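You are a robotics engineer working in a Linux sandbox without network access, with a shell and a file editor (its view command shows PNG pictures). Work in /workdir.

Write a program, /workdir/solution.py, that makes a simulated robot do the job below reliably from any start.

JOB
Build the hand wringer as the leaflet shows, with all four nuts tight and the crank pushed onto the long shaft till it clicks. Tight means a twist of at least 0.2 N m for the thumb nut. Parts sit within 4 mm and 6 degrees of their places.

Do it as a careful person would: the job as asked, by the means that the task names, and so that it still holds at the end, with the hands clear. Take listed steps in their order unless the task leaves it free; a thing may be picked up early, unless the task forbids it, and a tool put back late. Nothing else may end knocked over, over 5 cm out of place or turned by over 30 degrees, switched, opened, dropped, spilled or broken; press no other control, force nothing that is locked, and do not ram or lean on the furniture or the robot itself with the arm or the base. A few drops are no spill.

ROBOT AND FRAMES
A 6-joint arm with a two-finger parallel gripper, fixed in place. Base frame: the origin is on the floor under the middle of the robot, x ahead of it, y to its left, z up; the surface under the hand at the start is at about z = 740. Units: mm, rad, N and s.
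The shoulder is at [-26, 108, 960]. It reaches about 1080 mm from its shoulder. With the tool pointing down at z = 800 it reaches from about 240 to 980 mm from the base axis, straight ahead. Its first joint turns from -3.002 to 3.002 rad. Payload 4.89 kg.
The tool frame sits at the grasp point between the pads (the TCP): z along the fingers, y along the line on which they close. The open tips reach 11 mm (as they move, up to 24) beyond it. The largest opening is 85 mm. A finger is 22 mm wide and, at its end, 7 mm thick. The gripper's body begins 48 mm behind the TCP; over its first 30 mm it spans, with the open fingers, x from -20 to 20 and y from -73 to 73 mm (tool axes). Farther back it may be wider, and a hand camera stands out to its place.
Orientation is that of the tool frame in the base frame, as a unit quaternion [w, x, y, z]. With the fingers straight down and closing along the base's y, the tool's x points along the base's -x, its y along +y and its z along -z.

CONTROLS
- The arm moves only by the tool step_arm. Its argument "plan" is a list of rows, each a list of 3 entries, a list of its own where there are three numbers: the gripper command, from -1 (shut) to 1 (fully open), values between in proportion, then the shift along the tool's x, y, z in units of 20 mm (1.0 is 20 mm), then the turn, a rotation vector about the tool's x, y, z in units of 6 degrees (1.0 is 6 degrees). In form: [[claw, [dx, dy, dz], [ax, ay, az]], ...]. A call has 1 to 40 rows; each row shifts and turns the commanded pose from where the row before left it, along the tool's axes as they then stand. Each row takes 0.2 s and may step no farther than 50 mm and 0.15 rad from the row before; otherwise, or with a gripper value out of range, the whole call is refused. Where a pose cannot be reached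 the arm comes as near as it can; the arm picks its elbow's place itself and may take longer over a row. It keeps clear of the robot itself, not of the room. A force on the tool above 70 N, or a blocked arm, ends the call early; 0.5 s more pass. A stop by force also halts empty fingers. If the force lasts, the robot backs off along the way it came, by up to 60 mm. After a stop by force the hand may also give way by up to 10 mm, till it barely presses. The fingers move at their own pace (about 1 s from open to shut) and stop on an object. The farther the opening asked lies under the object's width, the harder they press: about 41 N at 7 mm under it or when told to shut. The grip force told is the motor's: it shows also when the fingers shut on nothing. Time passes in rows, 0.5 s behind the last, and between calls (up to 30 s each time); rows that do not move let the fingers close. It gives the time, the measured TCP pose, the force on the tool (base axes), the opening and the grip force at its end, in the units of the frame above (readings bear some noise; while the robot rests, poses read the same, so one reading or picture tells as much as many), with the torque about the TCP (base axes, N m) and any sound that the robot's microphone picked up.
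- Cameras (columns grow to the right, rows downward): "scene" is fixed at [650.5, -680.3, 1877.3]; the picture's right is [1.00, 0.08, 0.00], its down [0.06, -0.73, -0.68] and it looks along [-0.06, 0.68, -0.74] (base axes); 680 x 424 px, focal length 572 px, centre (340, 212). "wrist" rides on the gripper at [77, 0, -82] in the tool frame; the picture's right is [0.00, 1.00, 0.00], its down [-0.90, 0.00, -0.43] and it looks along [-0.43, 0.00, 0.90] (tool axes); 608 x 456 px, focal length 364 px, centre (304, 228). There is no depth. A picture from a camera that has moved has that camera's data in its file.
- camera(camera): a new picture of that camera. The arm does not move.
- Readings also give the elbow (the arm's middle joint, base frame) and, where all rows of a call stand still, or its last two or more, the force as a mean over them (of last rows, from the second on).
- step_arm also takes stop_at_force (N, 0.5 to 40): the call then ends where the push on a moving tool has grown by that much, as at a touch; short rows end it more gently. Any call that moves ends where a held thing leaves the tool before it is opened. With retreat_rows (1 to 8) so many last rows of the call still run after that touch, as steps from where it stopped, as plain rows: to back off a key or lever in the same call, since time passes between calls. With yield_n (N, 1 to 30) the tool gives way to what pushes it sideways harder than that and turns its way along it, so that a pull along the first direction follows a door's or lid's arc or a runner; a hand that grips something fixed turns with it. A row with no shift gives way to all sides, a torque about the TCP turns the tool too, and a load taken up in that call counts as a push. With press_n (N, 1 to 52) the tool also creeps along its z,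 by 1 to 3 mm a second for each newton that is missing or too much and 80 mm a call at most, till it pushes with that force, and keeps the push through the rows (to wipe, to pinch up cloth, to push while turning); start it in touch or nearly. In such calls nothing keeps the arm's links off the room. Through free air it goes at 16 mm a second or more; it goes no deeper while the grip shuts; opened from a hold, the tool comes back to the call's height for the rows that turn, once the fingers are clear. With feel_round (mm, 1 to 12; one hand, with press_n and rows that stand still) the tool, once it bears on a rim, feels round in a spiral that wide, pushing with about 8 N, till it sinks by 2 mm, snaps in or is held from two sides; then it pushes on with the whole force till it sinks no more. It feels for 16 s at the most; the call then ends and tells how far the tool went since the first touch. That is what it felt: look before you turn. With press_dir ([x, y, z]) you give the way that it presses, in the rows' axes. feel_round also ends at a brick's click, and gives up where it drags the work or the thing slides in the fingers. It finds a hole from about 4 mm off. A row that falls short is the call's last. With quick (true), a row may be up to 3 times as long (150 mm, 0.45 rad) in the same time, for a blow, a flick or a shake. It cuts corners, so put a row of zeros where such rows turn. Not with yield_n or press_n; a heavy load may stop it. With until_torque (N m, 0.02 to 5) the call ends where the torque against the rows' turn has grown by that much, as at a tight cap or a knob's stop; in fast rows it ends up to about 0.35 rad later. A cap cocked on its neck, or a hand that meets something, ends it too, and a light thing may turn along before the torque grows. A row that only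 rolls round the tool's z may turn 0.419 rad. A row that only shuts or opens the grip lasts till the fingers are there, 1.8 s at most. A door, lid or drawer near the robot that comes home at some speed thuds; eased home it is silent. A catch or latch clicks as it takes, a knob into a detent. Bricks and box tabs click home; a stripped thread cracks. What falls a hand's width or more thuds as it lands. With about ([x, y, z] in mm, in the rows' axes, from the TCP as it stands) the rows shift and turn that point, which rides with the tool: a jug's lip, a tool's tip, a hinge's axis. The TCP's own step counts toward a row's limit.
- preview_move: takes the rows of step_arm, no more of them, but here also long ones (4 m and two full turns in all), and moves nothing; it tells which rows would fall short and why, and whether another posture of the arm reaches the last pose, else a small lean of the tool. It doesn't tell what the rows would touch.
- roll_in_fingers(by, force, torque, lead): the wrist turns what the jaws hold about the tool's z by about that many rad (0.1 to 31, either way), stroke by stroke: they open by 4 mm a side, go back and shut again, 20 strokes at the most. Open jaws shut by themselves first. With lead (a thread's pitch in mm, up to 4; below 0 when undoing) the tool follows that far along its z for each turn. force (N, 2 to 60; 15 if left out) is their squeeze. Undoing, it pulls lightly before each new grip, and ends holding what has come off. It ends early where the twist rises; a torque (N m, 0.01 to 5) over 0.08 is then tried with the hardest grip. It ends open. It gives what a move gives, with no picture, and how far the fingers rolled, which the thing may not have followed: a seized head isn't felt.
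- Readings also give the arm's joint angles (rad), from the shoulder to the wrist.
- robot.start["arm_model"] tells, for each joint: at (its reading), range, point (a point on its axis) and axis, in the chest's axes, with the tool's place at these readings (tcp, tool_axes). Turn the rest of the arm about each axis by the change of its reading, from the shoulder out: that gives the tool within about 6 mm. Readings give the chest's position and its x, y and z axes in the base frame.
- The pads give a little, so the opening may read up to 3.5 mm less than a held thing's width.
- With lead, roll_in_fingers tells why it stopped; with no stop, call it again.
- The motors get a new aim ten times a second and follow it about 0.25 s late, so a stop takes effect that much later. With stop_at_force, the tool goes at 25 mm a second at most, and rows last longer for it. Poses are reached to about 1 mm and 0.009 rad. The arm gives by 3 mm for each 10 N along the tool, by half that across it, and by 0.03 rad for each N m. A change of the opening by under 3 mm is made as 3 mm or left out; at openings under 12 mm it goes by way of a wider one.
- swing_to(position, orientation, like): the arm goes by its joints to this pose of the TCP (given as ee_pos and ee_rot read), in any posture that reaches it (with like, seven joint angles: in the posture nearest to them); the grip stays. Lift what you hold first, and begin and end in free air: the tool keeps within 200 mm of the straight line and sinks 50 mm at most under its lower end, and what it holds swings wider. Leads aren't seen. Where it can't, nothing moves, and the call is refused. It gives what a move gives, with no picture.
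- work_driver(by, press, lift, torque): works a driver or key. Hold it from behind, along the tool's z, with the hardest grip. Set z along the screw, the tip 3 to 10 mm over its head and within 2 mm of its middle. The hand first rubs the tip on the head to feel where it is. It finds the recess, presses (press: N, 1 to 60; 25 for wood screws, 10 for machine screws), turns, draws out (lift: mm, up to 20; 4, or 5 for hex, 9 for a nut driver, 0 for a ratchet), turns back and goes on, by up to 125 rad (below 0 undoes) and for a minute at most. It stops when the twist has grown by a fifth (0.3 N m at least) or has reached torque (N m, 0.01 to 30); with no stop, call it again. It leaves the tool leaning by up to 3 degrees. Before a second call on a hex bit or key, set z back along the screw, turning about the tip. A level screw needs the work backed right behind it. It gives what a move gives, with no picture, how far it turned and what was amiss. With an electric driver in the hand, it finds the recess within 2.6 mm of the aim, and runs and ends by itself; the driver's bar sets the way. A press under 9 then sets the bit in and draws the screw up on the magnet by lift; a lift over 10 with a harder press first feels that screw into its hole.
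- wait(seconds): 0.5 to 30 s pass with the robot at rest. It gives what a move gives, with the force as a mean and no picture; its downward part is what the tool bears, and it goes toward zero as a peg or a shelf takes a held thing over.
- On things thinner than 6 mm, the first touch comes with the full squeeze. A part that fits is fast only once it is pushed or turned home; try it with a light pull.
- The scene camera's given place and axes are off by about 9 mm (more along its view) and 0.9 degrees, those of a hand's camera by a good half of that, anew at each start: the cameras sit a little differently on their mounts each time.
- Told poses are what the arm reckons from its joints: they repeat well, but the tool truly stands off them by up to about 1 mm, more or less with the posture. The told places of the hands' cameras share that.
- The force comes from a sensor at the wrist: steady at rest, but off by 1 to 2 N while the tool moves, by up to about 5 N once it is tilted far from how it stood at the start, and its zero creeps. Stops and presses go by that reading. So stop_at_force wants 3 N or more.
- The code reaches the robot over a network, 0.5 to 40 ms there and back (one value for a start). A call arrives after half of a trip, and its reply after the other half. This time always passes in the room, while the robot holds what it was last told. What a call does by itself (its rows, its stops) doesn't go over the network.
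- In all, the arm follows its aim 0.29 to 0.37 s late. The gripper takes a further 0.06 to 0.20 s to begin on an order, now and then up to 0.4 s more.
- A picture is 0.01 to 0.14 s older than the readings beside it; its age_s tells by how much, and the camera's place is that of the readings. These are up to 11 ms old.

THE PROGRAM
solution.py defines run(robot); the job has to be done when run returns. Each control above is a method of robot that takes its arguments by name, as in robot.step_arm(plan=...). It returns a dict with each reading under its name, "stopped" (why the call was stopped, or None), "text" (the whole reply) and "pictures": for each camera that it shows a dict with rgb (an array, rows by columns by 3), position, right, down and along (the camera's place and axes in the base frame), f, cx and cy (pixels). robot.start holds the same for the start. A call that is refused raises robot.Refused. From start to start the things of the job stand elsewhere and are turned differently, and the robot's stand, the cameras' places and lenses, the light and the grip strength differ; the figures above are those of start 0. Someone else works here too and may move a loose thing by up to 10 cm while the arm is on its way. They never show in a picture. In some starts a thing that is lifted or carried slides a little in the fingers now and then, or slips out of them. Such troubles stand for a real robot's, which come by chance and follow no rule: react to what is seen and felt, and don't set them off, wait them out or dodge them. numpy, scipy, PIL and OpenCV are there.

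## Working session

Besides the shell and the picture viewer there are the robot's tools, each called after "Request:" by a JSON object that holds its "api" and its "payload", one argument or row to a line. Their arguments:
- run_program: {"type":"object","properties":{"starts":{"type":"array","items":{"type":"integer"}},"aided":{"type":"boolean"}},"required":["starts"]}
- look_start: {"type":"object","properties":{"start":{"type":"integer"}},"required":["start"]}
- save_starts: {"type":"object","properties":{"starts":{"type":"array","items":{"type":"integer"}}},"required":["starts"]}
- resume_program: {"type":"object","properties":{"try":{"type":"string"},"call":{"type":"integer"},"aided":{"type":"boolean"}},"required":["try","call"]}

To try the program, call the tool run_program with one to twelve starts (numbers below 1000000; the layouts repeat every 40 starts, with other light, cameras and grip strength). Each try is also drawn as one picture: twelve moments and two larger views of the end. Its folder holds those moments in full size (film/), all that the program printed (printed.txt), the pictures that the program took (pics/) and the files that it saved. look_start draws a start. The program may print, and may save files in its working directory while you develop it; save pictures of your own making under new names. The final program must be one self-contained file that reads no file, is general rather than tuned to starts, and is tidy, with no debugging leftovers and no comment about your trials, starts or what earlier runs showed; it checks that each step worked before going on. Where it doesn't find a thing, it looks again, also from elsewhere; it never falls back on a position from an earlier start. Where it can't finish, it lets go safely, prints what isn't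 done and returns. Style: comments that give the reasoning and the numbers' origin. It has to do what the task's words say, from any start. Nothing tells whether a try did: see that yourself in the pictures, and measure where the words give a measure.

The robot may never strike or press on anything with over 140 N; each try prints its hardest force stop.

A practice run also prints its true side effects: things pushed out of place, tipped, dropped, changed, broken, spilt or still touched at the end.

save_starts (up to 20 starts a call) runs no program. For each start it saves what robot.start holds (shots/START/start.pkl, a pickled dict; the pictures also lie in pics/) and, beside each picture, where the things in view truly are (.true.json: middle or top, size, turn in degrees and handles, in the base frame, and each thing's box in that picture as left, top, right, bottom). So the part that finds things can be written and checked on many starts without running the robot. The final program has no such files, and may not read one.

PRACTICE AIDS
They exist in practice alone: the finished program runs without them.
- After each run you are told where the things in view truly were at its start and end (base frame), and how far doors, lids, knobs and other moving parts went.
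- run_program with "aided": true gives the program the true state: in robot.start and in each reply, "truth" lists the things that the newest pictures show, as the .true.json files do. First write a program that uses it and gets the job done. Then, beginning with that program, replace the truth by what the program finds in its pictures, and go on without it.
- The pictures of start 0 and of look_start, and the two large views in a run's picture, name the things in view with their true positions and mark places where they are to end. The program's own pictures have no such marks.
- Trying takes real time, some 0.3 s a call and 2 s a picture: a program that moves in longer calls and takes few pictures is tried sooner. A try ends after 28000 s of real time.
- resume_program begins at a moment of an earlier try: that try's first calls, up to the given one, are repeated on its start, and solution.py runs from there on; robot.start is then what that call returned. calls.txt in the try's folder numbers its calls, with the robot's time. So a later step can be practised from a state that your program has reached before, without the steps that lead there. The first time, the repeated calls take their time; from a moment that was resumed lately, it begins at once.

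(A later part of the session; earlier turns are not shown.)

```bash
cd /workdir && ls && wc -l src/* dev/* && cat build.sh && cat src/00_head* src/10_geometry* src/20_parts*
```

```text
__pycache__
build.sh
dev
layouts
pics
runs
shots
solution.py
src
src_022
src_023
start0
view
      29 src/00_head.py
     203 src/10_geometry.py
     169 src/20_parts.py
     212 src/30_arm.py
     194 src/40_vision.py
     245 src/45_finding.py
     192 src/50_plan.py
     210 src/60_bench.py
     138 src/70_holds.py
     141 src/80_choose.py
     127 src/85_handle.py
     347 src/90_build.py
       9 src/99_run.py
  195653 dev/ba0.pkl
      45 dev/ba0.py
      69 dev/base.py
      65 dev/dry.py
       9 dev/exp1.py
      15 dev/exp2.py
      32 dev/exp3.py
      44 dev/exp4.py
      30 dev/exp5.py
      29 dev/exp6.py
      22 dev/exp7.py
       7 dev/full.py
      25 dev/gain.py
      32 dev/holes.py
      15 dev/inhand.py
      19 dev/jit.py
      72 dev/lib.py
      29 dev/mklayouts.py
      11 dev/mkstates.py
      17 dev/mont.py
      12 dev/montage.py
      15 dev/replay.py
     125 dev/run_dev.py
       9 dev/stat.py
       9 dev/stat2.py
       0 dev/stock0.pkl
       4 dev/stock12.pkl
       2 dev/stock13.pkl
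       4 dev/stock16.pkl
       4 dev/stock26.pkl
       0 dev/stock29.pkl
       1 dev/stock3.pkl
       2 dev/stock30.pkl
       3 dev/stock34.pkl
       4 dev/stock37.pkl
       7 dev/stock4.pkl
      25 dev/stock6.pkl
       2 dev/surv.py
      35 dev/survey_run.py
      35 dev/t1.py
       6 dev/t10.py
      22 dev/t11.py
      14 dev/t12.py
      14 dev/t13.py
      13 dev/t14.py
      21 dev/t15.py
       4 dev/t16.py
      10 dev/t17.py
      18 dev/t18.py
      16 dev/t19.py
       6 dev/t2.py
      10 dev/t20.py
      15 dev/t21.py
      12 dev/t22.py
      14 dev/t23.py
      12 dev/t24.py
      23 dev/t3.py
      24 dev/t30.py
      18 dev/t31.py
      18 dev/t32.py
      16 dev/t33.py
      18 dev/t34.py
      18 dev/t35.py
      12 dev/t36.py
      10 dev/t37.py
      14 dev/t38.py
      13 dev/t4.py
      28 dev/t5.py
      16 dev/t6.py
      17 dev/t7.py
      42 dev/t8.py
      67 dev/t9.py
      11 dev/top.py
      27 dev/tri.py
  199353 total
#!/bin/bash
cd /workdir; python - "$@" <<'PY'
import glob,sys
parts=[open(f).read().strip('\n') for f in sorted(glob.glob('src/*.py'))+sys.argv[1:]]
open('solution.py','w').write('\n\n\n'.join(parts)+'\n')
PY
python -m py_compile solution.py && wc -l solution.py
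"""Builds the hand wringer in the order of its leaflet.

The hand camera surveys the table and calibrates its own mount on the holes of the parts. Every
part is found by fitting a model of it to the pictures, looked at again just before it is taken,
measured in the fingers, put in its place with guarded moves and checked there. A model of the
arm and of all things on the table keeps every move clear.

Units are mm, rad and N. A pose is a 4 x 4 matrix, in the base frame unless said otherwise.
"""
import contextlib
import copy
import itertools
from functools import cached_property, lru_cache

import cv2
import numpy as np
from scipy.optimize import least_squares
from scipy.spatial import ConvexHull, Delaunay, cKDTree
from scipy.spatial.transform import Rotation

TABLE_Z = 740.0  # as the task gives it; the calibration refines it


class Trouble(Exception):
    """A step did not go as planned. The caller may look again and retry."""


class Slip(Trouble):
    """The held part has left the fingers."""
# --------------------------------------------------------------------------------------------
# Geometry
# --------------------------------------------------------------------------------------------

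X, Y, Z = np.eye(3)
rad = np.radians


def unit(v):
    return v / np.maximum(np.linalg.norm(v, axis=-1, keepdims=True), 1e-12)


def pose(rotation, position):
    T = np.eye(4)
    T[:3, :3], T[:3, 3] = rotation, position
    return T


def shift(offset):
    return pose(np.eye(3), offset)


def turn(rotation_vector):
    return pose(cv2.Rodrigues(np.array(rotation_vector, float))[0], (0, 0, 0))


def flat(x, y, z, yaw):
    return shift((x, y, z)) @ turn(Z * yaw)


def inv(T):
    return pose(T[:3, :3].T, -T[:3, :3].T @ T[:3, 3])


def carry(T, points):
    return np.asarray(points, float) @ T[:3, :3].T + T[:3, 3]


def up(T, height, axis=Z):
    return shift(axis * height) @ T


def back(T, distance):
    return T @ shift(-Z * distance)


def rotvec(T):
    """The rotation vector of a pose."""
    sine = np.array([T[2, 1] - T[1, 2], T[0, 2] - T[2, 0], T[1, 0] - T[0, 1]]) / 2
    angle = np.arctan2(np.linalg.norm(sine), (np.trace(T[:3, :3]) - 1) / 2)
    if angle > 3:  # near a half turn the sine tells nothing of the axis
        return Rotation.from_matrix(T[:3, :3]).as_rotvec()
    return sine / np.sinc(angle / np.pi)


def yaw_of(T):
    return np.arctan2(T[1, 0], T[0, 0])


def gap(A, B):
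    """Distance and angle between two poses."""
    return np.linalg.norm(A[:3, 3] - B[:3, 3]), np.linalg.norm(rotvec(inv(A) @ B))


def twist(A, B):
    """The shift and the turn from A to B, in base axes."""
    return np.r_[B[:3, 3] - A[:3, 3], rotvec(B @ inv(A))]


def blend(A, B, t):
    rotation = A @ turn(rotvec(inv(A) @ B) * t)
    return pose(rotation[:3, :3], A[:3, 3] + t * (B[:3, 3] - A[:3, 3]))


def grid(*axes):
    """All combinations of the values, one to a row."""
    return np.stack(np.meshgrid(*axes, indexing="ij"), -1).reshape(-1, len(axes)).astype(float)


def spaced(a, b, spacing):
    """Points from a to b, both included, no farther apart than spacing."""
    a, b = np.asarray(a, float), np.asarray(b, float)
    return np.linspace(a, b, max(2, int(np.ceil(np.linalg.norm(b - a) / spacing)) + 1))


def ring(centre, axis, radius, count=24):
    u = unit(np.cross(axis, X if abs(axis[0]) < 0.9 else Y))
    angles = np.linspace(0, 2 * np.pi, count, endpoint=False)[:, None]
    return np.asarray(centre) + radius * (np.cos(angles) * u + np.sin(angles) * np.cross(axis, u))


class Solid:
    """The convex hull of some points, in one paint."""

    def __init__(self, points, paint):
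        self.points, self.paint = np.asarray(points, float), paint
        self.hull = ConvexHull(self.points)
        _, first, self.face_of = np.unique(np.round(self.hull.equations, 4) + 0.0, axis=0,
                                           return_index=True, return_inverse=True)
        self.planes = self.hull.equations[first]
        self.centre = self.points.mean(0)
        self.radius = np.linalg.norm(self.points - self.centre, axis=1).max()

    def edges(self):
        """Yields both ends of each edge and the normals of the two faces that meet in it."""
        faces = self.face_of.ravel()
        for i, (corners, neighbours) in enumerate(zip(self.hull.simplices, self.hull.neighbors)):
            for k, j in enumerate(neighbours):
                if j > i and faces[i] != faces[j]:
                    a, b = self.points[np.delete(corners, k)]
                    yield a, b, self.planes[faces[i], :3], self.planes[faces[j], :3]

    def skin(self, spacing):
        """Points that cover the surface, with their normals."""
        found = []
        for corners, plane in zip(self.points[self.hull.simplices], self.hull.equations):
            opposite = np.linalg.norm(np.roll(corners, 1, 0) - np.roll(corners, 2, 0), axis=1)
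            apex, b, c = np.roll(corners, -opposite.argmin(), 0)
            rows = int(opposite.max() / (0.7 * spacing)) + 2
            for t in np.linspace(0, 1, rows):
                row = spaced(apex + t * (b - apex), apex + t * (c - apex), 0.7 * spacing)
                found.append(np.c_[row, np.tile(plane[:3], (len(row), 1))])
        found = np.vstack(found)
        cells = np.c_[np.floor(found[:, :3] / spacing + 0.37), np.round(found[:, 3:])]
        found = found[np.unique(cells, axis=0, return_index=True)[1]]
        return found[:, :3], found[:, 3:]

    def depth(self, points):
        """How far inside the points lie (below 0: outside)."""
        return -(points @ self.planes[:, :3].T + self.planes[:, 3]).max(1)

    def hides(self, points, eye):
        """Which of the points the solid hides from the eye. Its own skin (0.3 mm) does not."""
        hidden = np.zeros(len(points), bool)
        sight = eye - points
        aside = np.linalg.norm(np.cross(self.centre - points, unit(sight)), axis=1)
        near = aside < self.radius
        outside = points[near] @ self.planes[:, :3].T + self.planes[:, 3] + 0.3
        rate = sight[near] @ self.planes[:, :3].T + 1e-9
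        crossing = -outside / rate
        enter = np.where(rate < 0, crossing, 0).max(1, initial=0)
        hidden[near] = enter < np.where(rate > 0, crossing, 1).min(1, initial=1)
        return hidden


def box(xs, ys, zs, paint):
    return Solid(grid(xs, ys, zs), paint)


def lathe(origin, axis, profile, paint):
    """A turned solid; the profile lists (distance along the axis, radius)."""
    return Solid(np.vstack([ring(np.add(origin, axis * t), axis, r) for t, r in profile]), paint)


class Model:
    """A thing's shape: convex solids and the mouths of its holes (centre, axis, radius)."""

    def __init__(self, solids, holes=()):
        self.solids = solids
        self.holes = [(np.array(centre, float), axis, radius) for centre, axis, radius in holes]
        self.corners = np.vstack([solid.points for solid in solids])
        self.middle = (self.corners.min(0) + self.corners.max(0)) / 2
        self.size = np.linalg.norm(self.corners - self.middle, axis=1).max()

    def outermost(self, points):
        return ~np.any([solid.depth(points) > 0.2 for solid in self.solids], axis=0)

    @cached_property
    def skin(self):
        """Surface points about 3 mm apart, their normals and their paints."""
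        skins = [solid.skin(3.0) for solid in self.solids]
        points, normals = (np.vstack(column) for column in zip(*skins))
        paints = np.concatenate([[s.paint] * len(p) for s, (p, _) in zip(self.solids, skins)])
        keep = self.outermost(points + 0.5 * normals)
        return points[keep], normals[keep], paints[keep]

    @cached_property
    def edges(self):
        """Samples along all edges: place, direction, both face normals, weight, paint."""
        spacing = np.clip(self.size / 25, 1.5, 4.0)
        rows, paints = [], []

        def add(a, b, first, second, weight, paint):
            length = np.linalg.norm(b - a)
            count = max(1, round(length / spacing))
            for t in (np.arange(count) + 0.5) / count:
                rows.append(np.r_[a + t * (b - a), (b - a) / length, first, second,
                                  weight * length / count / spacing])
                paints.append(paint)

        for solid in self.solids:
            for edge in solid.edges():
                add(*edge, 1.0, solid.paint)
        for centre, axis, radius in self.holes:  # the clearest edges there are, so they count more
            mouth = ring(centre, axis, radius)
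            for a, b in zip(mouth, np.roll(mouth, 1, 0)):
                add(a, b, axis, unit(centre - (a + b) / 2), 2.0, "hole")
        rows = np.array(rows)
        keep = self.outermost(rows[:, :3] + 0.4 * unit(rows[:, 6:9] + rows[:, 9:12]))
        return (*np.hsplit(rows[keep, :12], 4), rows[keep, 12], np.array(paints)[keep])

    def hides(self, points, eye):
        return np.any([solid.hides(points, eye) for solid in self.solids], axis=0)
# --------------------------------------------------------------------------------------------
# The kit. All sizes are measured on the parts, by triangulation with the hand camera.
# The frame's own axes: x along it to the right (the crank's side in the leaflet), y to the back,
# z up from the table. Parts have their origin under their middle; rollers and crank on their axis.
# --------------------------------------------------------------------------------------------

STUD_X, STUD_Y, STUD_TOP = 120.0, 26.0, 208.0
SHOULDER = 187.0  # here the stud's thinner thread ends; a hole that is 0.5 mm off catches on it
PLATE_TOP, PEDESTAL_TOP = 8.0, 75.0
RIB_HEIGHT = 6.0  # ribs on the frame's plate fence the pan in, with 2 mm to spare on each side
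HEIGHT = {"lower block": 18.0, "middle block": 44.0, "upper block": 18.0, "buffer": 20.0,
          "top bar": 12.0, "nut": 16.0, "pan": 26.0}
BLOCKS = ("lower block", "middle block", "upper block")
ROLLERS = ("drive roller", "pressure roller")
PIN_HEIGHT = 11.0  # the upper block's pin, which takes the buffer
SHAFT_END = 162.0  # the long shaft's end, from the middle of the drive roller
CRANK_THROW, HUB_LENGTH, CRANK_PLATE = 66.0, 27.0, 6.5
BORE_DEPTH = 20.5  # the crank goes this far onto the shaft
PITCH, THREAD = 1.25, 7.0  # M8; a nut slides down till it is this far over the bar

# The stack on each pedestal. A roller's axis lies in the joint between two blocks.
LEVEL = {"pan": PLATE_TOP, "lower block": PEDESTAL_TOP}
LEVEL["drive roller"] = LEVEL["middle block"] = PEDESTAL_TOP + HEIGHT["lower block"]
LEVEL["pressure roller"] = LEVEL["upper block"] = LEVEL["middle block"] + HEIGHT["middle block"]
LEVEL["buffer"] = LEVEL["upper block"] + HEIGHT["upper block"]
LEVEL["top bar"] = LEVEL["buffer"] + HEIGHT["buffer"]
LEVEL["nut"] = LEVEL["top bar"] + HEIGHT["top bar"]
LEVEL["crank"] = LEVEL["drive roller"] - 1  # the 10 mm shaft lies at the bottom of a 12 mm bore

# The leaflet is a 420 x 305 mm card that leans back; its 4 x 3 panels are framed in black.
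LEAFLET_UP = np.array([0, np.sin(rad(29.5)), np.cos(rad(29.5))])
PANEL_COLUMNS, PANEL_ROWS = np.linspace(-201, 201, 5), np.linspace(8, 272, 4)


def frame_model():
    solids = [box((-148.5, 148.5), (-69, 69), (0, PLATE_TOP), "green")]
    for side in (-1, 1):
        xs = (side * 108.5, side * 131.5)
        solids.append(Solid(np.vstack([grid(xs, (-61.5, 61.5), [PLATE_TOP]),
                                       grid(xs, (-40, 40), [PEDESTAL_TOP])]), "green"))
        solids += [lathe((side * STUD_X, y, 0), Z, [(PEDESTAL_TOP, 4), (STUD_TOP - 1, 4),
                                                    (STUD_TOP, 3)], "steel")
                   for y in (-STUD_Y, STUD_Y)]
        ribs = (PLATE_TOP, PLATE_TOP + RIB_HEIGHT)
        solids.append(box((side * 82, side * 85.5), (-30, 30), ribs, "green"))
        solids += [box((side * 40, side * 74.5), (s * 52, s * 55.5), ribs, "green") for s in (-1, 1)]
    return Model(solids)


def block_model(kind, paint):
    top = HEIGHT[kind]
    solids = [box((-36, 36), (-10, 10), (0, top), paint)]
    if kind == "upper block":
        solids.append(lathe((0, 0, top), Z, [(0, 3.5), (PIN_HEIGHT - 1.5, 3.5), (PIN_HEIGHT, 2.2)],
                            "steel"))
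    return Model(solids, [((x, 0, z), axis, 4.5) for x in (-STUD_Y, STUD_Y)
                          for z, axis in ((top, Z), (0, -Z))])


def roller_model(paint, right_end):
    origin = (0, 0, 0)
    return Model([lathe(origin, X, [(-86, 20), (-84, 22), (84, 22), (86, 20)], paint),
                  lathe(origin, X, [(-109, 5.5), (-106, 9), (106, 9), (109, 5.5)], "steel"),
                  lathe(origin, X, [(-135, 4), (-134, 5), (right_end - 1, 5), (right_end, 4)], "steel")])


def bar_model():
    zs = (0, HEIGHT["top bar"])
    return Model([box((-109, 109), (-15.3, 15.3), zs, "green")]
                 + [box((s * 108, s * 132), (-36, 36), zs, "green") for s in (-1, 1)],
                 [((x, y, zs[1]), Z, 4.5) for x in (-STUD_X, STUD_X) for y in (-STUD_Y, STUD_Y)])


def pan_model():
    """160 x 100 mm over a 2.5 mm bead that runs round the rim; the tub counts as filled."""
    def outline(radius, z):
        return [(x + radius * np.cos(a), y + radius * np.sin(a), z)
                for i, (x, y) in enumerate(((72, 42), (-72, 42), (-72, -42), (72, -42)))
                for a in rad(90 * i + np.array([0, 45, 90]))]

    rim = np.array(outline(6.5, 24.5))
    beads = [Solid(np.vstack([ring(end, unit(b - a), 1.25, 12) for end in (a, b)]), "line")
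             for a, b in zip(rim, np.roll(rim, 1, 0))]
    return Model([Solid(outline(5, 0) + outline(6.5, 2) + outline(6.5, 24.5), "steel")] + beads)


def crank_model():
    """As it hangs on the shaft: the bore's mouth at the origin, the hub along x, the arm down."""
    back, handle = HUB_LENGTH, (HUB_LENGTH, 0, -CRANK_THROW)
    return Model([lathe((0, 0, 0), X, [(0, 10.8), (back, 10.8)], "green"),
                  box((back - CRANK_PLATE, back), (-7, 7), (0, -CRANK_THROW - 8.5), "green"),
                  lathe(handle, X, [(0, 7.5), (5, 10.6), (53.5, 10.6), (58.5, 7.5)], "red")],
                 [((0, 0, 0), -X, 5.2)])


def leaflet_model():
    """The card and the fold behind it; the origin is the middle of its lower edge."""
    top = 305 * LEAFLET_UP
    return Model([Solid([(x, y, z) for x in (-210, 210)
                         for y, z in ((0, 0), (top[1], top[2]), (top[1] + 20, 0))], "card")])


MODELS = {
    "frame": frame_model(),
    "stud tip": Model([lathe((0, 0, 0), Z, [(-30, 4), (-1, 4), (0, 3)], "steel")]),
    "shaft end": Model([lathe((0, 0, 0), X, [(-28, 5), (-1, 5), (0, 4)], "steel")]),
    "leaflet": leaflet_model(),
    "cradle": Model([box((-57, 57), (-42, 42), (0, 6), "wood")]  # the half under one roller
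                    + [box((s * 38, s * 54), (-28, 28), (6, 15), "wood") for s in (-1, 1)]),
    "pan": pan_model(),
    "lower block": block_model("lower block", "tan"),
    "middle block": block_model("middle block", "white"),
    "upper block": block_model("upper block", "brown"),
    "drive roller": roller_model("cream", SHAFT_END),
    "pressure roller": roller_model("grey", 135),
    "buffer": Model([lathe((0, 0, 0), Z, [(0, 10.7), (20, 10.7)], "red")],
                    [((0, 0, 20), Z, 4.3), ((0, 0, 0), -Z, 4.3)]),
    "top bar": bar_model(),
    "nut": Model([lathe((0, 0, 0), Z, [(5, 12.7), (16, 12.7)], "brass"),
                  lathe((0, 0, 0), Z, [(0, 8.5), (5, 8.5)], "brass")],
                 [((0, 0, 16), Z, 3.9), ((0, 0, 0), -Z, 3.9)]),
    "crank": crank_model(),
}
KIT = {"pan": 1, "lower block": 2, "drive roller": 1, "middle block": 2, "pressure roller": 1,
       "upper block": 2, "buffer": 2, "top bar": 1, "nut": 4, "crank": 1}

# The turns about their x in which the small parts can stay after a fall. At 50 degrees a nut rests
# on the rims of its collar and its head.
TUMBLES = {**dict.fromkeys(BLOCKS + ("buffer",), rad([90])), "nut": rad([50, 90, 180])}


def lying(kind, tilt):
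    """The pose of a part on a level at z = 0, turned about its x."""
    return up(turn(X * tilt), -carry(turn(X * tilt), MODELS[kind].corners)[:, 2].min())


def rests(kind, fallen):
    """The ways a part may lie. As laid out, the rollers are in a cradle and the crank on a side."""
    if kind == "crank":
        return [lying(kind, np.pi / 2), lying(kind, -np.pi / 2)]
    if kind in ROLLERS:
        return [shift(Z * 28)] + [lying(kind, 0)] * fallen
    return [np.eye(4)] + [lying(kind, tilt) for tilt in TUMBLES.get(kind, []) if fallen]


class Thing:
    """One thing on the table, in the fingers or in the wringer."""

    def __init__(self, kind, T):
        self.kind, self.model, self.T = kind, MODELS[kind], T
        self.loose = kind in KIT

    @property
    def middle(self):
        return carry(self.T, self.model.middle)

    @property
    def tumbled(self):
        return self.kind in TUMBLES and self.T[2, 2] < np.cos(rad(30))

    def overlaps(self, other):
        """Whether the two would have to be more than 2 mm inside each other."""
        if np.linalg.norm(self.middle - other.middle) > self.model.size + other.model.size:
            return False
        for a, b in ((self, other), (other, self)):
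            points = carry(inv(b.T) @ a.T, np.vstack([a.model.skin[0][::3], a.model.middle]))
            if any(np.any(solid.depth(points) > 2) for solid in b.model.solids):
                return True
        return self.kind == other.kind and np.linalg.norm(self.middle - other.middle) < 15
```

```bash
cd /workdir && cat src/30_arm* src/50_plan*
```

```text
# --------------------------------------------------------------------------------------------
# The arm: kinematics, the shape of the hand, and moves
# --------------------------------------------------------------------------------------------

DOWN = turn(Y * np.pi)  # fingers down, closing along y, the camera on the -x side
FULL_OPENING = 85.0


def tip_reach(opening):
    """How far the finger tips reach beyond the TCP: they swing on 57 mm links (11 to 24 mm)."""
    return np.sqrt(57.15 ** 2 - (opening / 2 - 4.9) ** 2) - 32.6


@lru_cache(maxsize=None)
def hand_spheres(opening):
    """Spheres (x, y, z, radius) in the tool frame that fill the hand, measured in pictures."""
    half, tip = opening / 2, tip_reach(opening)
    elbow = (half + 25.5, tip - 50)  # where the outer link meets the finger
    crank = (61 + 0.04 * opening, -69 - 0.2 * opening)  # its upper end
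    rows = []

    def bar(a, b, half_width, radius):
        """A link from a to b (y, z) on either side."""
        across = max(half_width - radius, 0)
        for y, z in spaced(a, b, 1.2 * radius):
            for x in spaced([-across], [across], 1.3 * radius)[:, 0]:
                rows.extend([(x, y, z, radius), (x, -y, z, radius)])

    bar((half + 3.6, tip - 3.3), (half + 3.6, tip - 35), 11.3, 3.6)  # pad
    bar((half + 7, tip - 10), (half + 7, tip - 40), 8, 4.5)  # its backing
    bar((half + 8, tip - 45), elbow, 15, 7)
    bar(elbow, crank, 14, 7)
    bar((half + 8, tip - 45), (13, -77), 19.5, 7)  # inner link
    bar((6, -58), (55, -80), 15, 10)  # palm
    bar((6, -76), (50, -92), 16, 13)
    rows += [(x, y, -116, 14) for x, y, _ in ring((0, 0, 0), Z, 25, 12)]  # body, 75 mm across
    rows += [(0, 0, z, 41) for z in range(-140, -250, -18)]
    rows += [(*c, 10) for c in grid((-47, -39), (-8, 8), (-93, -104, -115))]  # box opposite camera
    rows += [(*c, 13) for c in grid((76, 87), (-5, 5), (-95, -107))]  # camera housing
    rows += [(x, 0, z, 9) for x, z in spaced((40, -122), (68, -110), 10)]
    return np.array(rows)


def finger_model(opening):
    """What the fingers hide from the hand camera, 1.5 mm oversize, in the tool frame."""
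    half, tip = opening / 2, tip_reach(opening)
    solids = []
    for s in (-1, 1):
        solids.append(box((-12.5, 12.5), (s * (half - 0.8), s * (half + 12)),
                          (tip + 1.5, tip - 40), "black"))
        solids.append(Solid(np.vstack([
            grid((-16, 16), (s * half, s * (half + 33)), (tip - 38, tip - 55)),
            grid((-21, 21), (s * 5, s * 72), [-75])]), "black"))
    return Model(solids)


class Kinematics:
    """Closed-form kinematics, elbow up, with the link lengths that the robot reports."""

    def __init__(self, start):
        model = start["arm_model"]
        points = np.array(model["point"]) + start["chest position"]
        self.base = points[0]
        sideways = np.array(model["axis"][1])
        self.upper = np.linalg.norm(np.cross(points[3] - points[1], sideways))
        self.fore = np.linalg.norm(points[4] - points[3])
        self.side_near = (points[4] - self.base) @ sideways
        self.side = (points[5] - self.base) @ sideways
        wrist_axis, tool_axis = np.array(model["axis"][5]), np.array(model["axis"][6])
        self.wrist = abs((points[6] - points[5]) @ wrist_axis)
        self.tool = (np.add(model["tcp"], start["chest position"]) - points[5]) @ tool_axis
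        # Keep off the joint ends, the stretched elbow and the folded wrist.
        self.limits = np.array(model["range"])[[0, 1, 3, 4, 5, 6]] + (0.1, -0.1)
        self.limits[2], self.limits[4] = (0.16, 2.6), (0.4, 2.74)

    def joints(self, T, slack=0.0):
        """Joint angles for a tool pose, or None where it is out of reach."""
        z = T[:3, 2]
        wrist = T[:3, 3] - self.tool * z - self.base
        distance = np.hypot(wrist[0], wrist[1])
        if distance < 270 - 400 * slack:  # nearer, the hand meets the robot's own stand
            return None
        pan = np.arctan2(wrist[1], wrist[0]) - np.arcsin(self.side / distance)
        out = np.array([np.cos(pan), np.sin(pan), 0])
        # The second wrist joint's axis is square to the tool's and lies in the arm's plane.
        lean = np.arctan2(z @ out, -z[2])
        link = np.cos(lean) * out + np.sin(lean) * Z
        r, h = wrist @ out - self.wrist * np.cos(lean), wrist[2] - self.wrist * np.sin(lean)
        bend = (r * r + h * h - self.upper ** 2 - self.fore ** 2) / (2 * self.upper * self.fore)
        if abs(bend) > 1 + slack:
            return None
        elbow = np.arccos(min(bend, 1))
        lift = np.arctan2(r, h) - np.arctan2(self.fore * np.sin(elbow),
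                                             self.upper + self.fore * np.cos(elbow))
        q = np.array([pan, lift, elbow, lift + elbow + lean,
                      np.arccos(np.clip(z[1] * out[0] - z[0] * out[1], -1, 1)),
                      np.arctan2(-T[:3, 1] @ -link, T[:3, 0] @ -link)])
        inside = np.all(q > self.limits[:, 0] - slack) and np.all(q < self.limits[:, 1] + slack)
        return q if inside else None

    def links(self, q):
        """The elbow, the first wrist joint, and the directions across the arm and along its end."""
        out = np.array([np.cos(q[0]), np.sin(q[0]), 0])
        across = np.array([-out[1], out[0], 0])
        upper, fore, link = (np.sin(a) * out + np.cos(a) * Z
                             for a in (q[1], q[1] + q[2], q[1] + q[2] - q[3] + np.pi / 2))
        elbow = self.base + self.upper * upper + self.side_near * across
        return elbow, elbow + self.fore * fore, across, link

    def tool_pose(self, q):
        _, wrist, across, link = self.links(q)
        z = np.cos(q[4]) * across + np.sin(q[4]) * np.cross(across, link)
        x = np.sin(q[5]) * np.cross(link, z) - np.cos(q[5]) * link
        at = wrist + (self.side - self.side_near) * across + self.wrist * link + self.tool * z
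        return pose(np.c_[x, np.cross(z, x), z], at)

    def spheres(self, q):
        """Spheres that fill the forearm and the wrist, whose housings are up to 130 and 95 mm across."""
        elbow, wrist, across, link = self.links(q)
        second = wrist + (self.side - self.side_near) * across
        centres = np.vstack([np.linspace(elbow, wrist, 12), np.linspace(wrist + 25 * across, second, 5),
                             np.linspace(second - 15 * link, second + (self.wrist + 12) * link, 5)])
        return np.c_[centres, np.repeat([68.0, 49.0], [12, 10])]


class Arm:
    """Moves the tool along given poses and keeps the newest readings."""

    MAX_ROWS = 40
    NOISE = np.repeat([0.5, 0.004], 3)  # how far stiction leaves the tool off the commanded pose

    def __init__(self, robot):
        self.robot = robot
        self.kinematics = Kinematics(robot.start)
        self.read(robot.start)
        self.aim, self.doubt = self.T, np.diag(self.NOISE ** 2)  # the commanded pose, its covariance
        self.opening = self.width  # the opening that is asked for
        self.grasp = None  # the opening that was read when the fingers shut on a part
        self.heard = ""

    def read(self, reply):
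        w, x, y, z = reply["ee_rot"]
        self.T = pose(Rotation.from_quat([x, y, z, w]).as_matrix(), reply["ee_pos"])
        self.force = np.array(reply.get("mean force") or reply["contact_force"], float)
        self.torque = np.array(reply["torque"], float)
        self.width, self.stopped, self.text = reply["grip_width"], reply["stopped"], reply["text"]

    def follow(self, poses, **options):
        """One row to each pose. Returns False if a stop ended the move early."""
        for first in range(0, len(poses), self.MAX_ROWS):
            way = [self.aim] + poses[first:first + self.MAX_ROWS]
            claw = float(np.clip(2 * self.opening / FULL_OPENING - 1, -1, 1))
            steps = [inv(A) @ B for A, B in zip(way, way[1:])]
            plan = [[claw, np.round(step[:3, 3] / 20, 7).tolist(),
                     np.round(rotvec(step) / rad(6), 7).tolist()] for step in steps]
            try:
                self.read(self.robot.step_arm(plan=plan, **options))
            except self.robot.Refused as refusal:
                raise Trouble(f"a move was refused ({refusal})") from None
            self.heard += " ".join(line for line in self.text.splitlines() if "heard" in line)
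            kept = self.reckon(way)
            if self.grasp and ("left the tool" in self.text
                               or self.width < self.grasp - min(3, self.grasp / 2)):
                self.grasp = None
                raise Slip("the part has left the fingers")
            if self.stopped or not kept:
                return False
        return True

    def reckon(self, way):
        """Keeps track of the commanded pose, from which the rows count but which is not told.

        A Kalman filter: since rows go along the tool's axes, a tenth of a degree that is reckoned
        wrongly grows to a millimetre on a long move. Returns whether the tool kept to the way.
        """
        self.aim = way[-1]
        if self.stopped:  # it is left on the line of a row, as far along as the tool got
            passed = [(blend(A, B, t), twist(A, B)) for A, B in zip(way, way[1:])
                      for t in np.linspace(0, 1, 11) if np.any(A != B)] or [(self.aim, np.zeros(6))]
            self.aim, row = min(passed, key=lambda p: np.linalg.norm(twist(p[0], self.T) / self.NOISE))
            self.doubt = self.doubt + 9 * np.outer(row, row)
        spreading = np.eye(6)
        spreading[:3, 3:] = np.cross(np.eye(3), self.aim[:3, 3] - way[0][:3, 3]).T
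        self.doubt = spreading @ self.doubt @ spreading.T + np.diag((self.NOISE / 6) ** 2)
        # The arm gives by 0.3 mm for each N and by 0.03 rad for each N m.
        noise = self.NOISE + np.repeat([0.3 * np.linalg.norm(self.force),
                                        0.03 * np.linalg.norm(self.torque)], 3)
        miss, spread = twist(self.aim, self.T), self.doubt + np.diag(noise ** 2)
        if "now the measured one" in self.text or np.any(abs(miss) > 5 * np.sqrt(np.diag(spread))):
            self.aim, self.doubt = self.T, np.diag((2 * noise) ** 2)
            return False
        gain = self.doubt @ np.linalg.inv(spread)
        step, self.doubt = gain @ miss, self.doubt - gain @ self.doubt
        self.aim = pose((turn(step[3:]) @ self.aim)[:3, :3], self.aim[:3, 3] + step[:3])
        return True

    def towards(self, T, step):
        """Poses on the straight way to T, at most step apart."""
        distance, angle = gap(self.aim, T)
        count = max(1, int(np.ceil(max(distance / step, angle / 0.1))))
        return [blend(self.aim, T, (i + 1) / count) for i in range(count)]

    def line(self, T, step=15.0, **options):
        return self.follow(self.towards(T, step) + [T, T], **options)

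    def set_opening(self, opening):
        self.opening, self.grasp = opening, None
        self.follow([self.aim])

    def rest(self, rows=3):
        """Stands still, which gives the force as a mean."""
        self.follow([self.aim] * rows)
# --------------------------------------------------------------------------------------------
# Keeping clear
# --------------------------------------------------------------------------------------------

LIFT = 35.0  # how high a part is lifted to be carried


class Room:
    """The things that a move has to keep clear of, and the part that the fingers hold."""

    SLACK = 0.17  # a move may begin beyond the joint limits that plans keep to, even fully stretched

    def __init__(self, kinematics, things, table, floor=None):
        """floor: a height to keep the whole hand above."""
        self.kinematics, self.table, self.floor = kinematics, table, floor
        skins = [carry(thing.T, thing.model.skin[0]) for thing in things]
        self.tree = cKDTree(np.vstack(skins + [np.zeros((1, 3))]), balanced_tree=False)
        self.hand = hand_spheres(FULL_OPENING)

    def using(self, opening, load=None, in_hand=None):
        """The same room for a hand with this opening, and with a model at a pose in the tool frame."""
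        room = copy.copy(self)
        room.hand = hand_spheres(round(opening))
        if load is not None:
            points = carry(in_hand, load.skin[0])
            points = points[np.unique(np.round(points / 6), axis=0, return_index=True)[1]]
            room.hand = np.vstack([room.hand, np.c_[points, np.full(len(points), 1.0)]])
        return room

    def clearance(self, T, slack=0.0, enough=30.0):
        """The least gap at this tool pose, up to what is enough; far below zero out of reach."""
        q = self.kinematics.joints(T, slack)
        if q is None:
            return -1000.0
        spheres = np.vstack([np.c_[carry(T, self.hand[:, :3]), self.hand[:, 3]],
                             self.kinematics.spheres(q)])
        above = spheres[:, 2] - spheres[:, 3] - (self.floor or self.table)
        # Pads and load work right at the table, whose height is known far better than a thing's place.
        above[spheres[:, 3] < 5] += 10
        least, sizes = min(above.min(), enough), np.digitize(spheres[:, 3], (5, 16))
        for size in range(3):  # by size, since the search is the faster the shorter its reach
            centres, radii = np.hsplit(spheres[sizes == size], [3])
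            distances = self.tree.query(centres, distance_upper_bound=max(least + radii.max(), 0.1))[0]
            least = min(least, (distances - radii[:, 0]).min())
        return least

    def is_clear(self, T, margin, slack=0.0):
        return self.clearance(T, slack, margin) >= margin

    def raised(self, T, height):
        """The pose lifted to a height, and drawn towards the base as far as the reach demands."""
        lifted = shift(Z * max(height - T[2, 3], 0)) @ T
        inwards = unit((self.kinematics.base - T[:3, 3]) * (1, 1, 0))
        for drawn in range(0, 300, 15):
            if self.kinematics.joints(shift(inwards * drawn) @ lifted) is not None:
                return shift(inwards * drawn) @ lifted
        return lifted

    def lowered(self, T, spot, height):
        """The pose over a spot, with the lowest point of hand and load at a height over the table."""
        lowest = (self.hand[:, :3] @ T[2, :3] - self.hand[:, 3]).min()
        return pose(T[:3, :3], (*spot[:2], self.table + height - lowest))

    def halfway(self, A, B):
        """The pose midway between two, turned as the joints go."""
        qa, qb = (self.kinematics.joints(T, self.SLACK) for T in (A, B))
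        middle = blend(A, B, 0.5)
        if qa is not None and qb is not None:
            middle[:3, :3] = self.kinematics.tool_pose((qa + qb) / 2)[:3, :3]
        return middle

    def escape(self, T):
        """Poses that lead out of a tight spot: up, and aside to where the gap is widest."""
        way, steps = [T], 15 * unit(grid((-1, 0, 1), (-1, 0, 1), (0, 1)))
        for _ in range(20):
            way.append(max((shift(step) @ way[-1] for step in steps),
                           key=lambda P: self.clearance(P) + 0.1 * min(P[2, 3], self.table + 260)))
        return way[2::2]

    def leg(self, A, B, step):
        """Poses from A to B, slow at both ends so that the lagging arm cuts no corner; or None."""
        distance, angle = gap(A, B)
        if distance < 0.5 and angle < 0.005:
            return []
        qa, qb = (self.kinematics.joints(T, self.SLACK) for T in (A, B))
        if qa is None or qb is None:
            return None
        least = max(distance / step, abs(qb - qa).max() / 0.12)
        # Straight if the reach allows, else as the joints go; in more rows if some are too long.
        for bowed, more in itertools.product((False, True), (1, 1.2, 1.5, 2.2)):
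            speeds = np.r_[0.35, 0.7, np.ones(int(least * more)), 0.7, 0.35]
            poses = []
            for t in np.cumsum(speeds)[:-1] / speeds.sum():
                T = self.kinematics.tool_pose(qa + t * (qb - qa))
                poses.append(T if bowed else pose(T[:3, :3], A[:3, 3] + t * (B - A)[:3, 3]))
            if (all(self.kinematics.joints(T, 0.05) is not None for T in poses)
                    and all(np.all(np.less(gap(a, b), (step + 1, 0.14)))
                            for a, b in zip([A] + poses, poses + [B]))):
                return poses + [B]
        return None


class Route:
    """The search for a clear way from A to B."""

    def __init__(self, room, A, B):
        self.room, self.A, self.B = room, A, B
        self.ends = [(T, room.clearance(T, room.SLACK)) for T in (A, B)]

    def clear(self, T, margin):
        """Near its ends the way cannot be clearer than they are."""
        allowed = [clearance - 1 + 0.1 * np.linalg.norm((T - end)[:3, 3]) for end, clearance in self.ends]
        return self.room.is_clear(T, min(margin, *allowed), self.room.SLACK)

    def through(self, vias, margin, step):
        """Poses that lead from the first via through the others, or None if that is not clear."""
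        if not all(self.clear(T, margin) for T in vias):
            return None
        poses = vias[:1]
        for a, b in zip(vias, vias[1:]):
            leg = self.room.leg(a, b, step)
            if leg is None:
                return None
            for T in leg:
                distance, angle = gap(poses[-1], T)
                count = int((distance + 150 * angle) / 22) + 1
                if not all(self.clear(blend(poses[-1], T, (i + 1) / count), margin) for i in range(count)):
                    return None
                poses.append(T)
        return poses[1:]

    def overhead(self, step):
        """A way that passes over whatever is in between, or None."""
        room, A, B = self.room, self.A, self.B

        def escapes():
            yield [A], [B]
            yield room.escape(A), [B]
            yield room.escape(A), room.escape(B)[::-1]

        def ways():
            # Longer ways pass over the height of any loose part, since one may have been moved.
            near = np.linalg.norm((A - B)[:2, 3]) < 40
            yield [] if near else [room.raised(T, room.table + 100) for T in (A, B)]
            for out, home in escapes():
                top = max(out[-1][2, 3], home[0][2, 3])
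                for height in [top] + [h for h in room.table + np.arange(130, 460, 40) if h > top]:
                    yield out + [room.raised(out[-1], height), room.raised(home[0], height)] + home
            generator = np.random.default_rng(0)
            for _ in range(40):  # detours at random
                yield [room.raised(shift(generator.normal(0, 40, 3) * (1, 1, 0)) @ T,
                                   room.table + generator.uniform(200, 450)) for T in (A, B)]

        found = (self.through([A, *vias, B], margin, step) for margin in (18, 8) for vias in ways())
        return next((poses for poses in found if poses is not None), None)

    def low(self, inland):
        """A way on which a load stays low till it is beside its goal, or None. What slips from a
        few centimetres stays where it lands; from the studs' height it may bounce off the table.

        inland tells how far spots lie from the table's edge.
        """
        room, A, B = self.room, self.A, self.B
        if A[2, 3] > room.lowered(A, A[:3, 3], 2 * LIFT)[2, 3]:
            return None
        # The foot is where the load rises: near the goal, and the farther inland the higher it goes.
        feet = np.vstack([B[:3, 3]] + [ring(B[:3, 3], Z, radius, 16) for radius in range(50, 260, 40)])
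        rise = max(B[2, 3] - room.lowered(B, B[:3, 3], LIFT)[2, 3], 0) / 50
        risks = (np.linalg.norm((feet - A[:3, 3])[:, :2], axis=1)
                 + (1.5 + rise) * np.linalg.norm(feet - B[:3, 3], axis=1)
                 + rise * np.maximum(300 - inland(feet), 0))

        def rises():
            for foot in feet[np.argsort(risks)]:
                for height in (LIFT, 2 * LIFT):
                    bottom = room.lowered(B, foot, height)
                    top = pose(B[:3, :3], (*foot[:2], max(bottom[2, 3], B[2, 3])))
                    poses = self.through([bottom, top, B], 10, 36)
                    if poses is not None:
                        yield bottom, height, poses

        for bottom, height, poses in itertools.islice(rises(), 24):
            start = up(A, height - LIFT)
            half = room.halfway(start, bottom)
            aside = np.cross(Z, unit(bottom[:3, 3] - A[:3, 3]))
            bends = [room.lowered(half, half[:3, 3] + aside * offset, height)
                     for offset in (80, -80, 160, -160, 260, -260)]
            for vias in [[]] + [[bend] for bend in bends if inland(bend[:3, 3]) > 90]:
                along = self.through([A, start, *vias, bottom], 10, 22)  # what falls rolls on at this pace
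                if along is not None:
                    return along + poses
        return None
```

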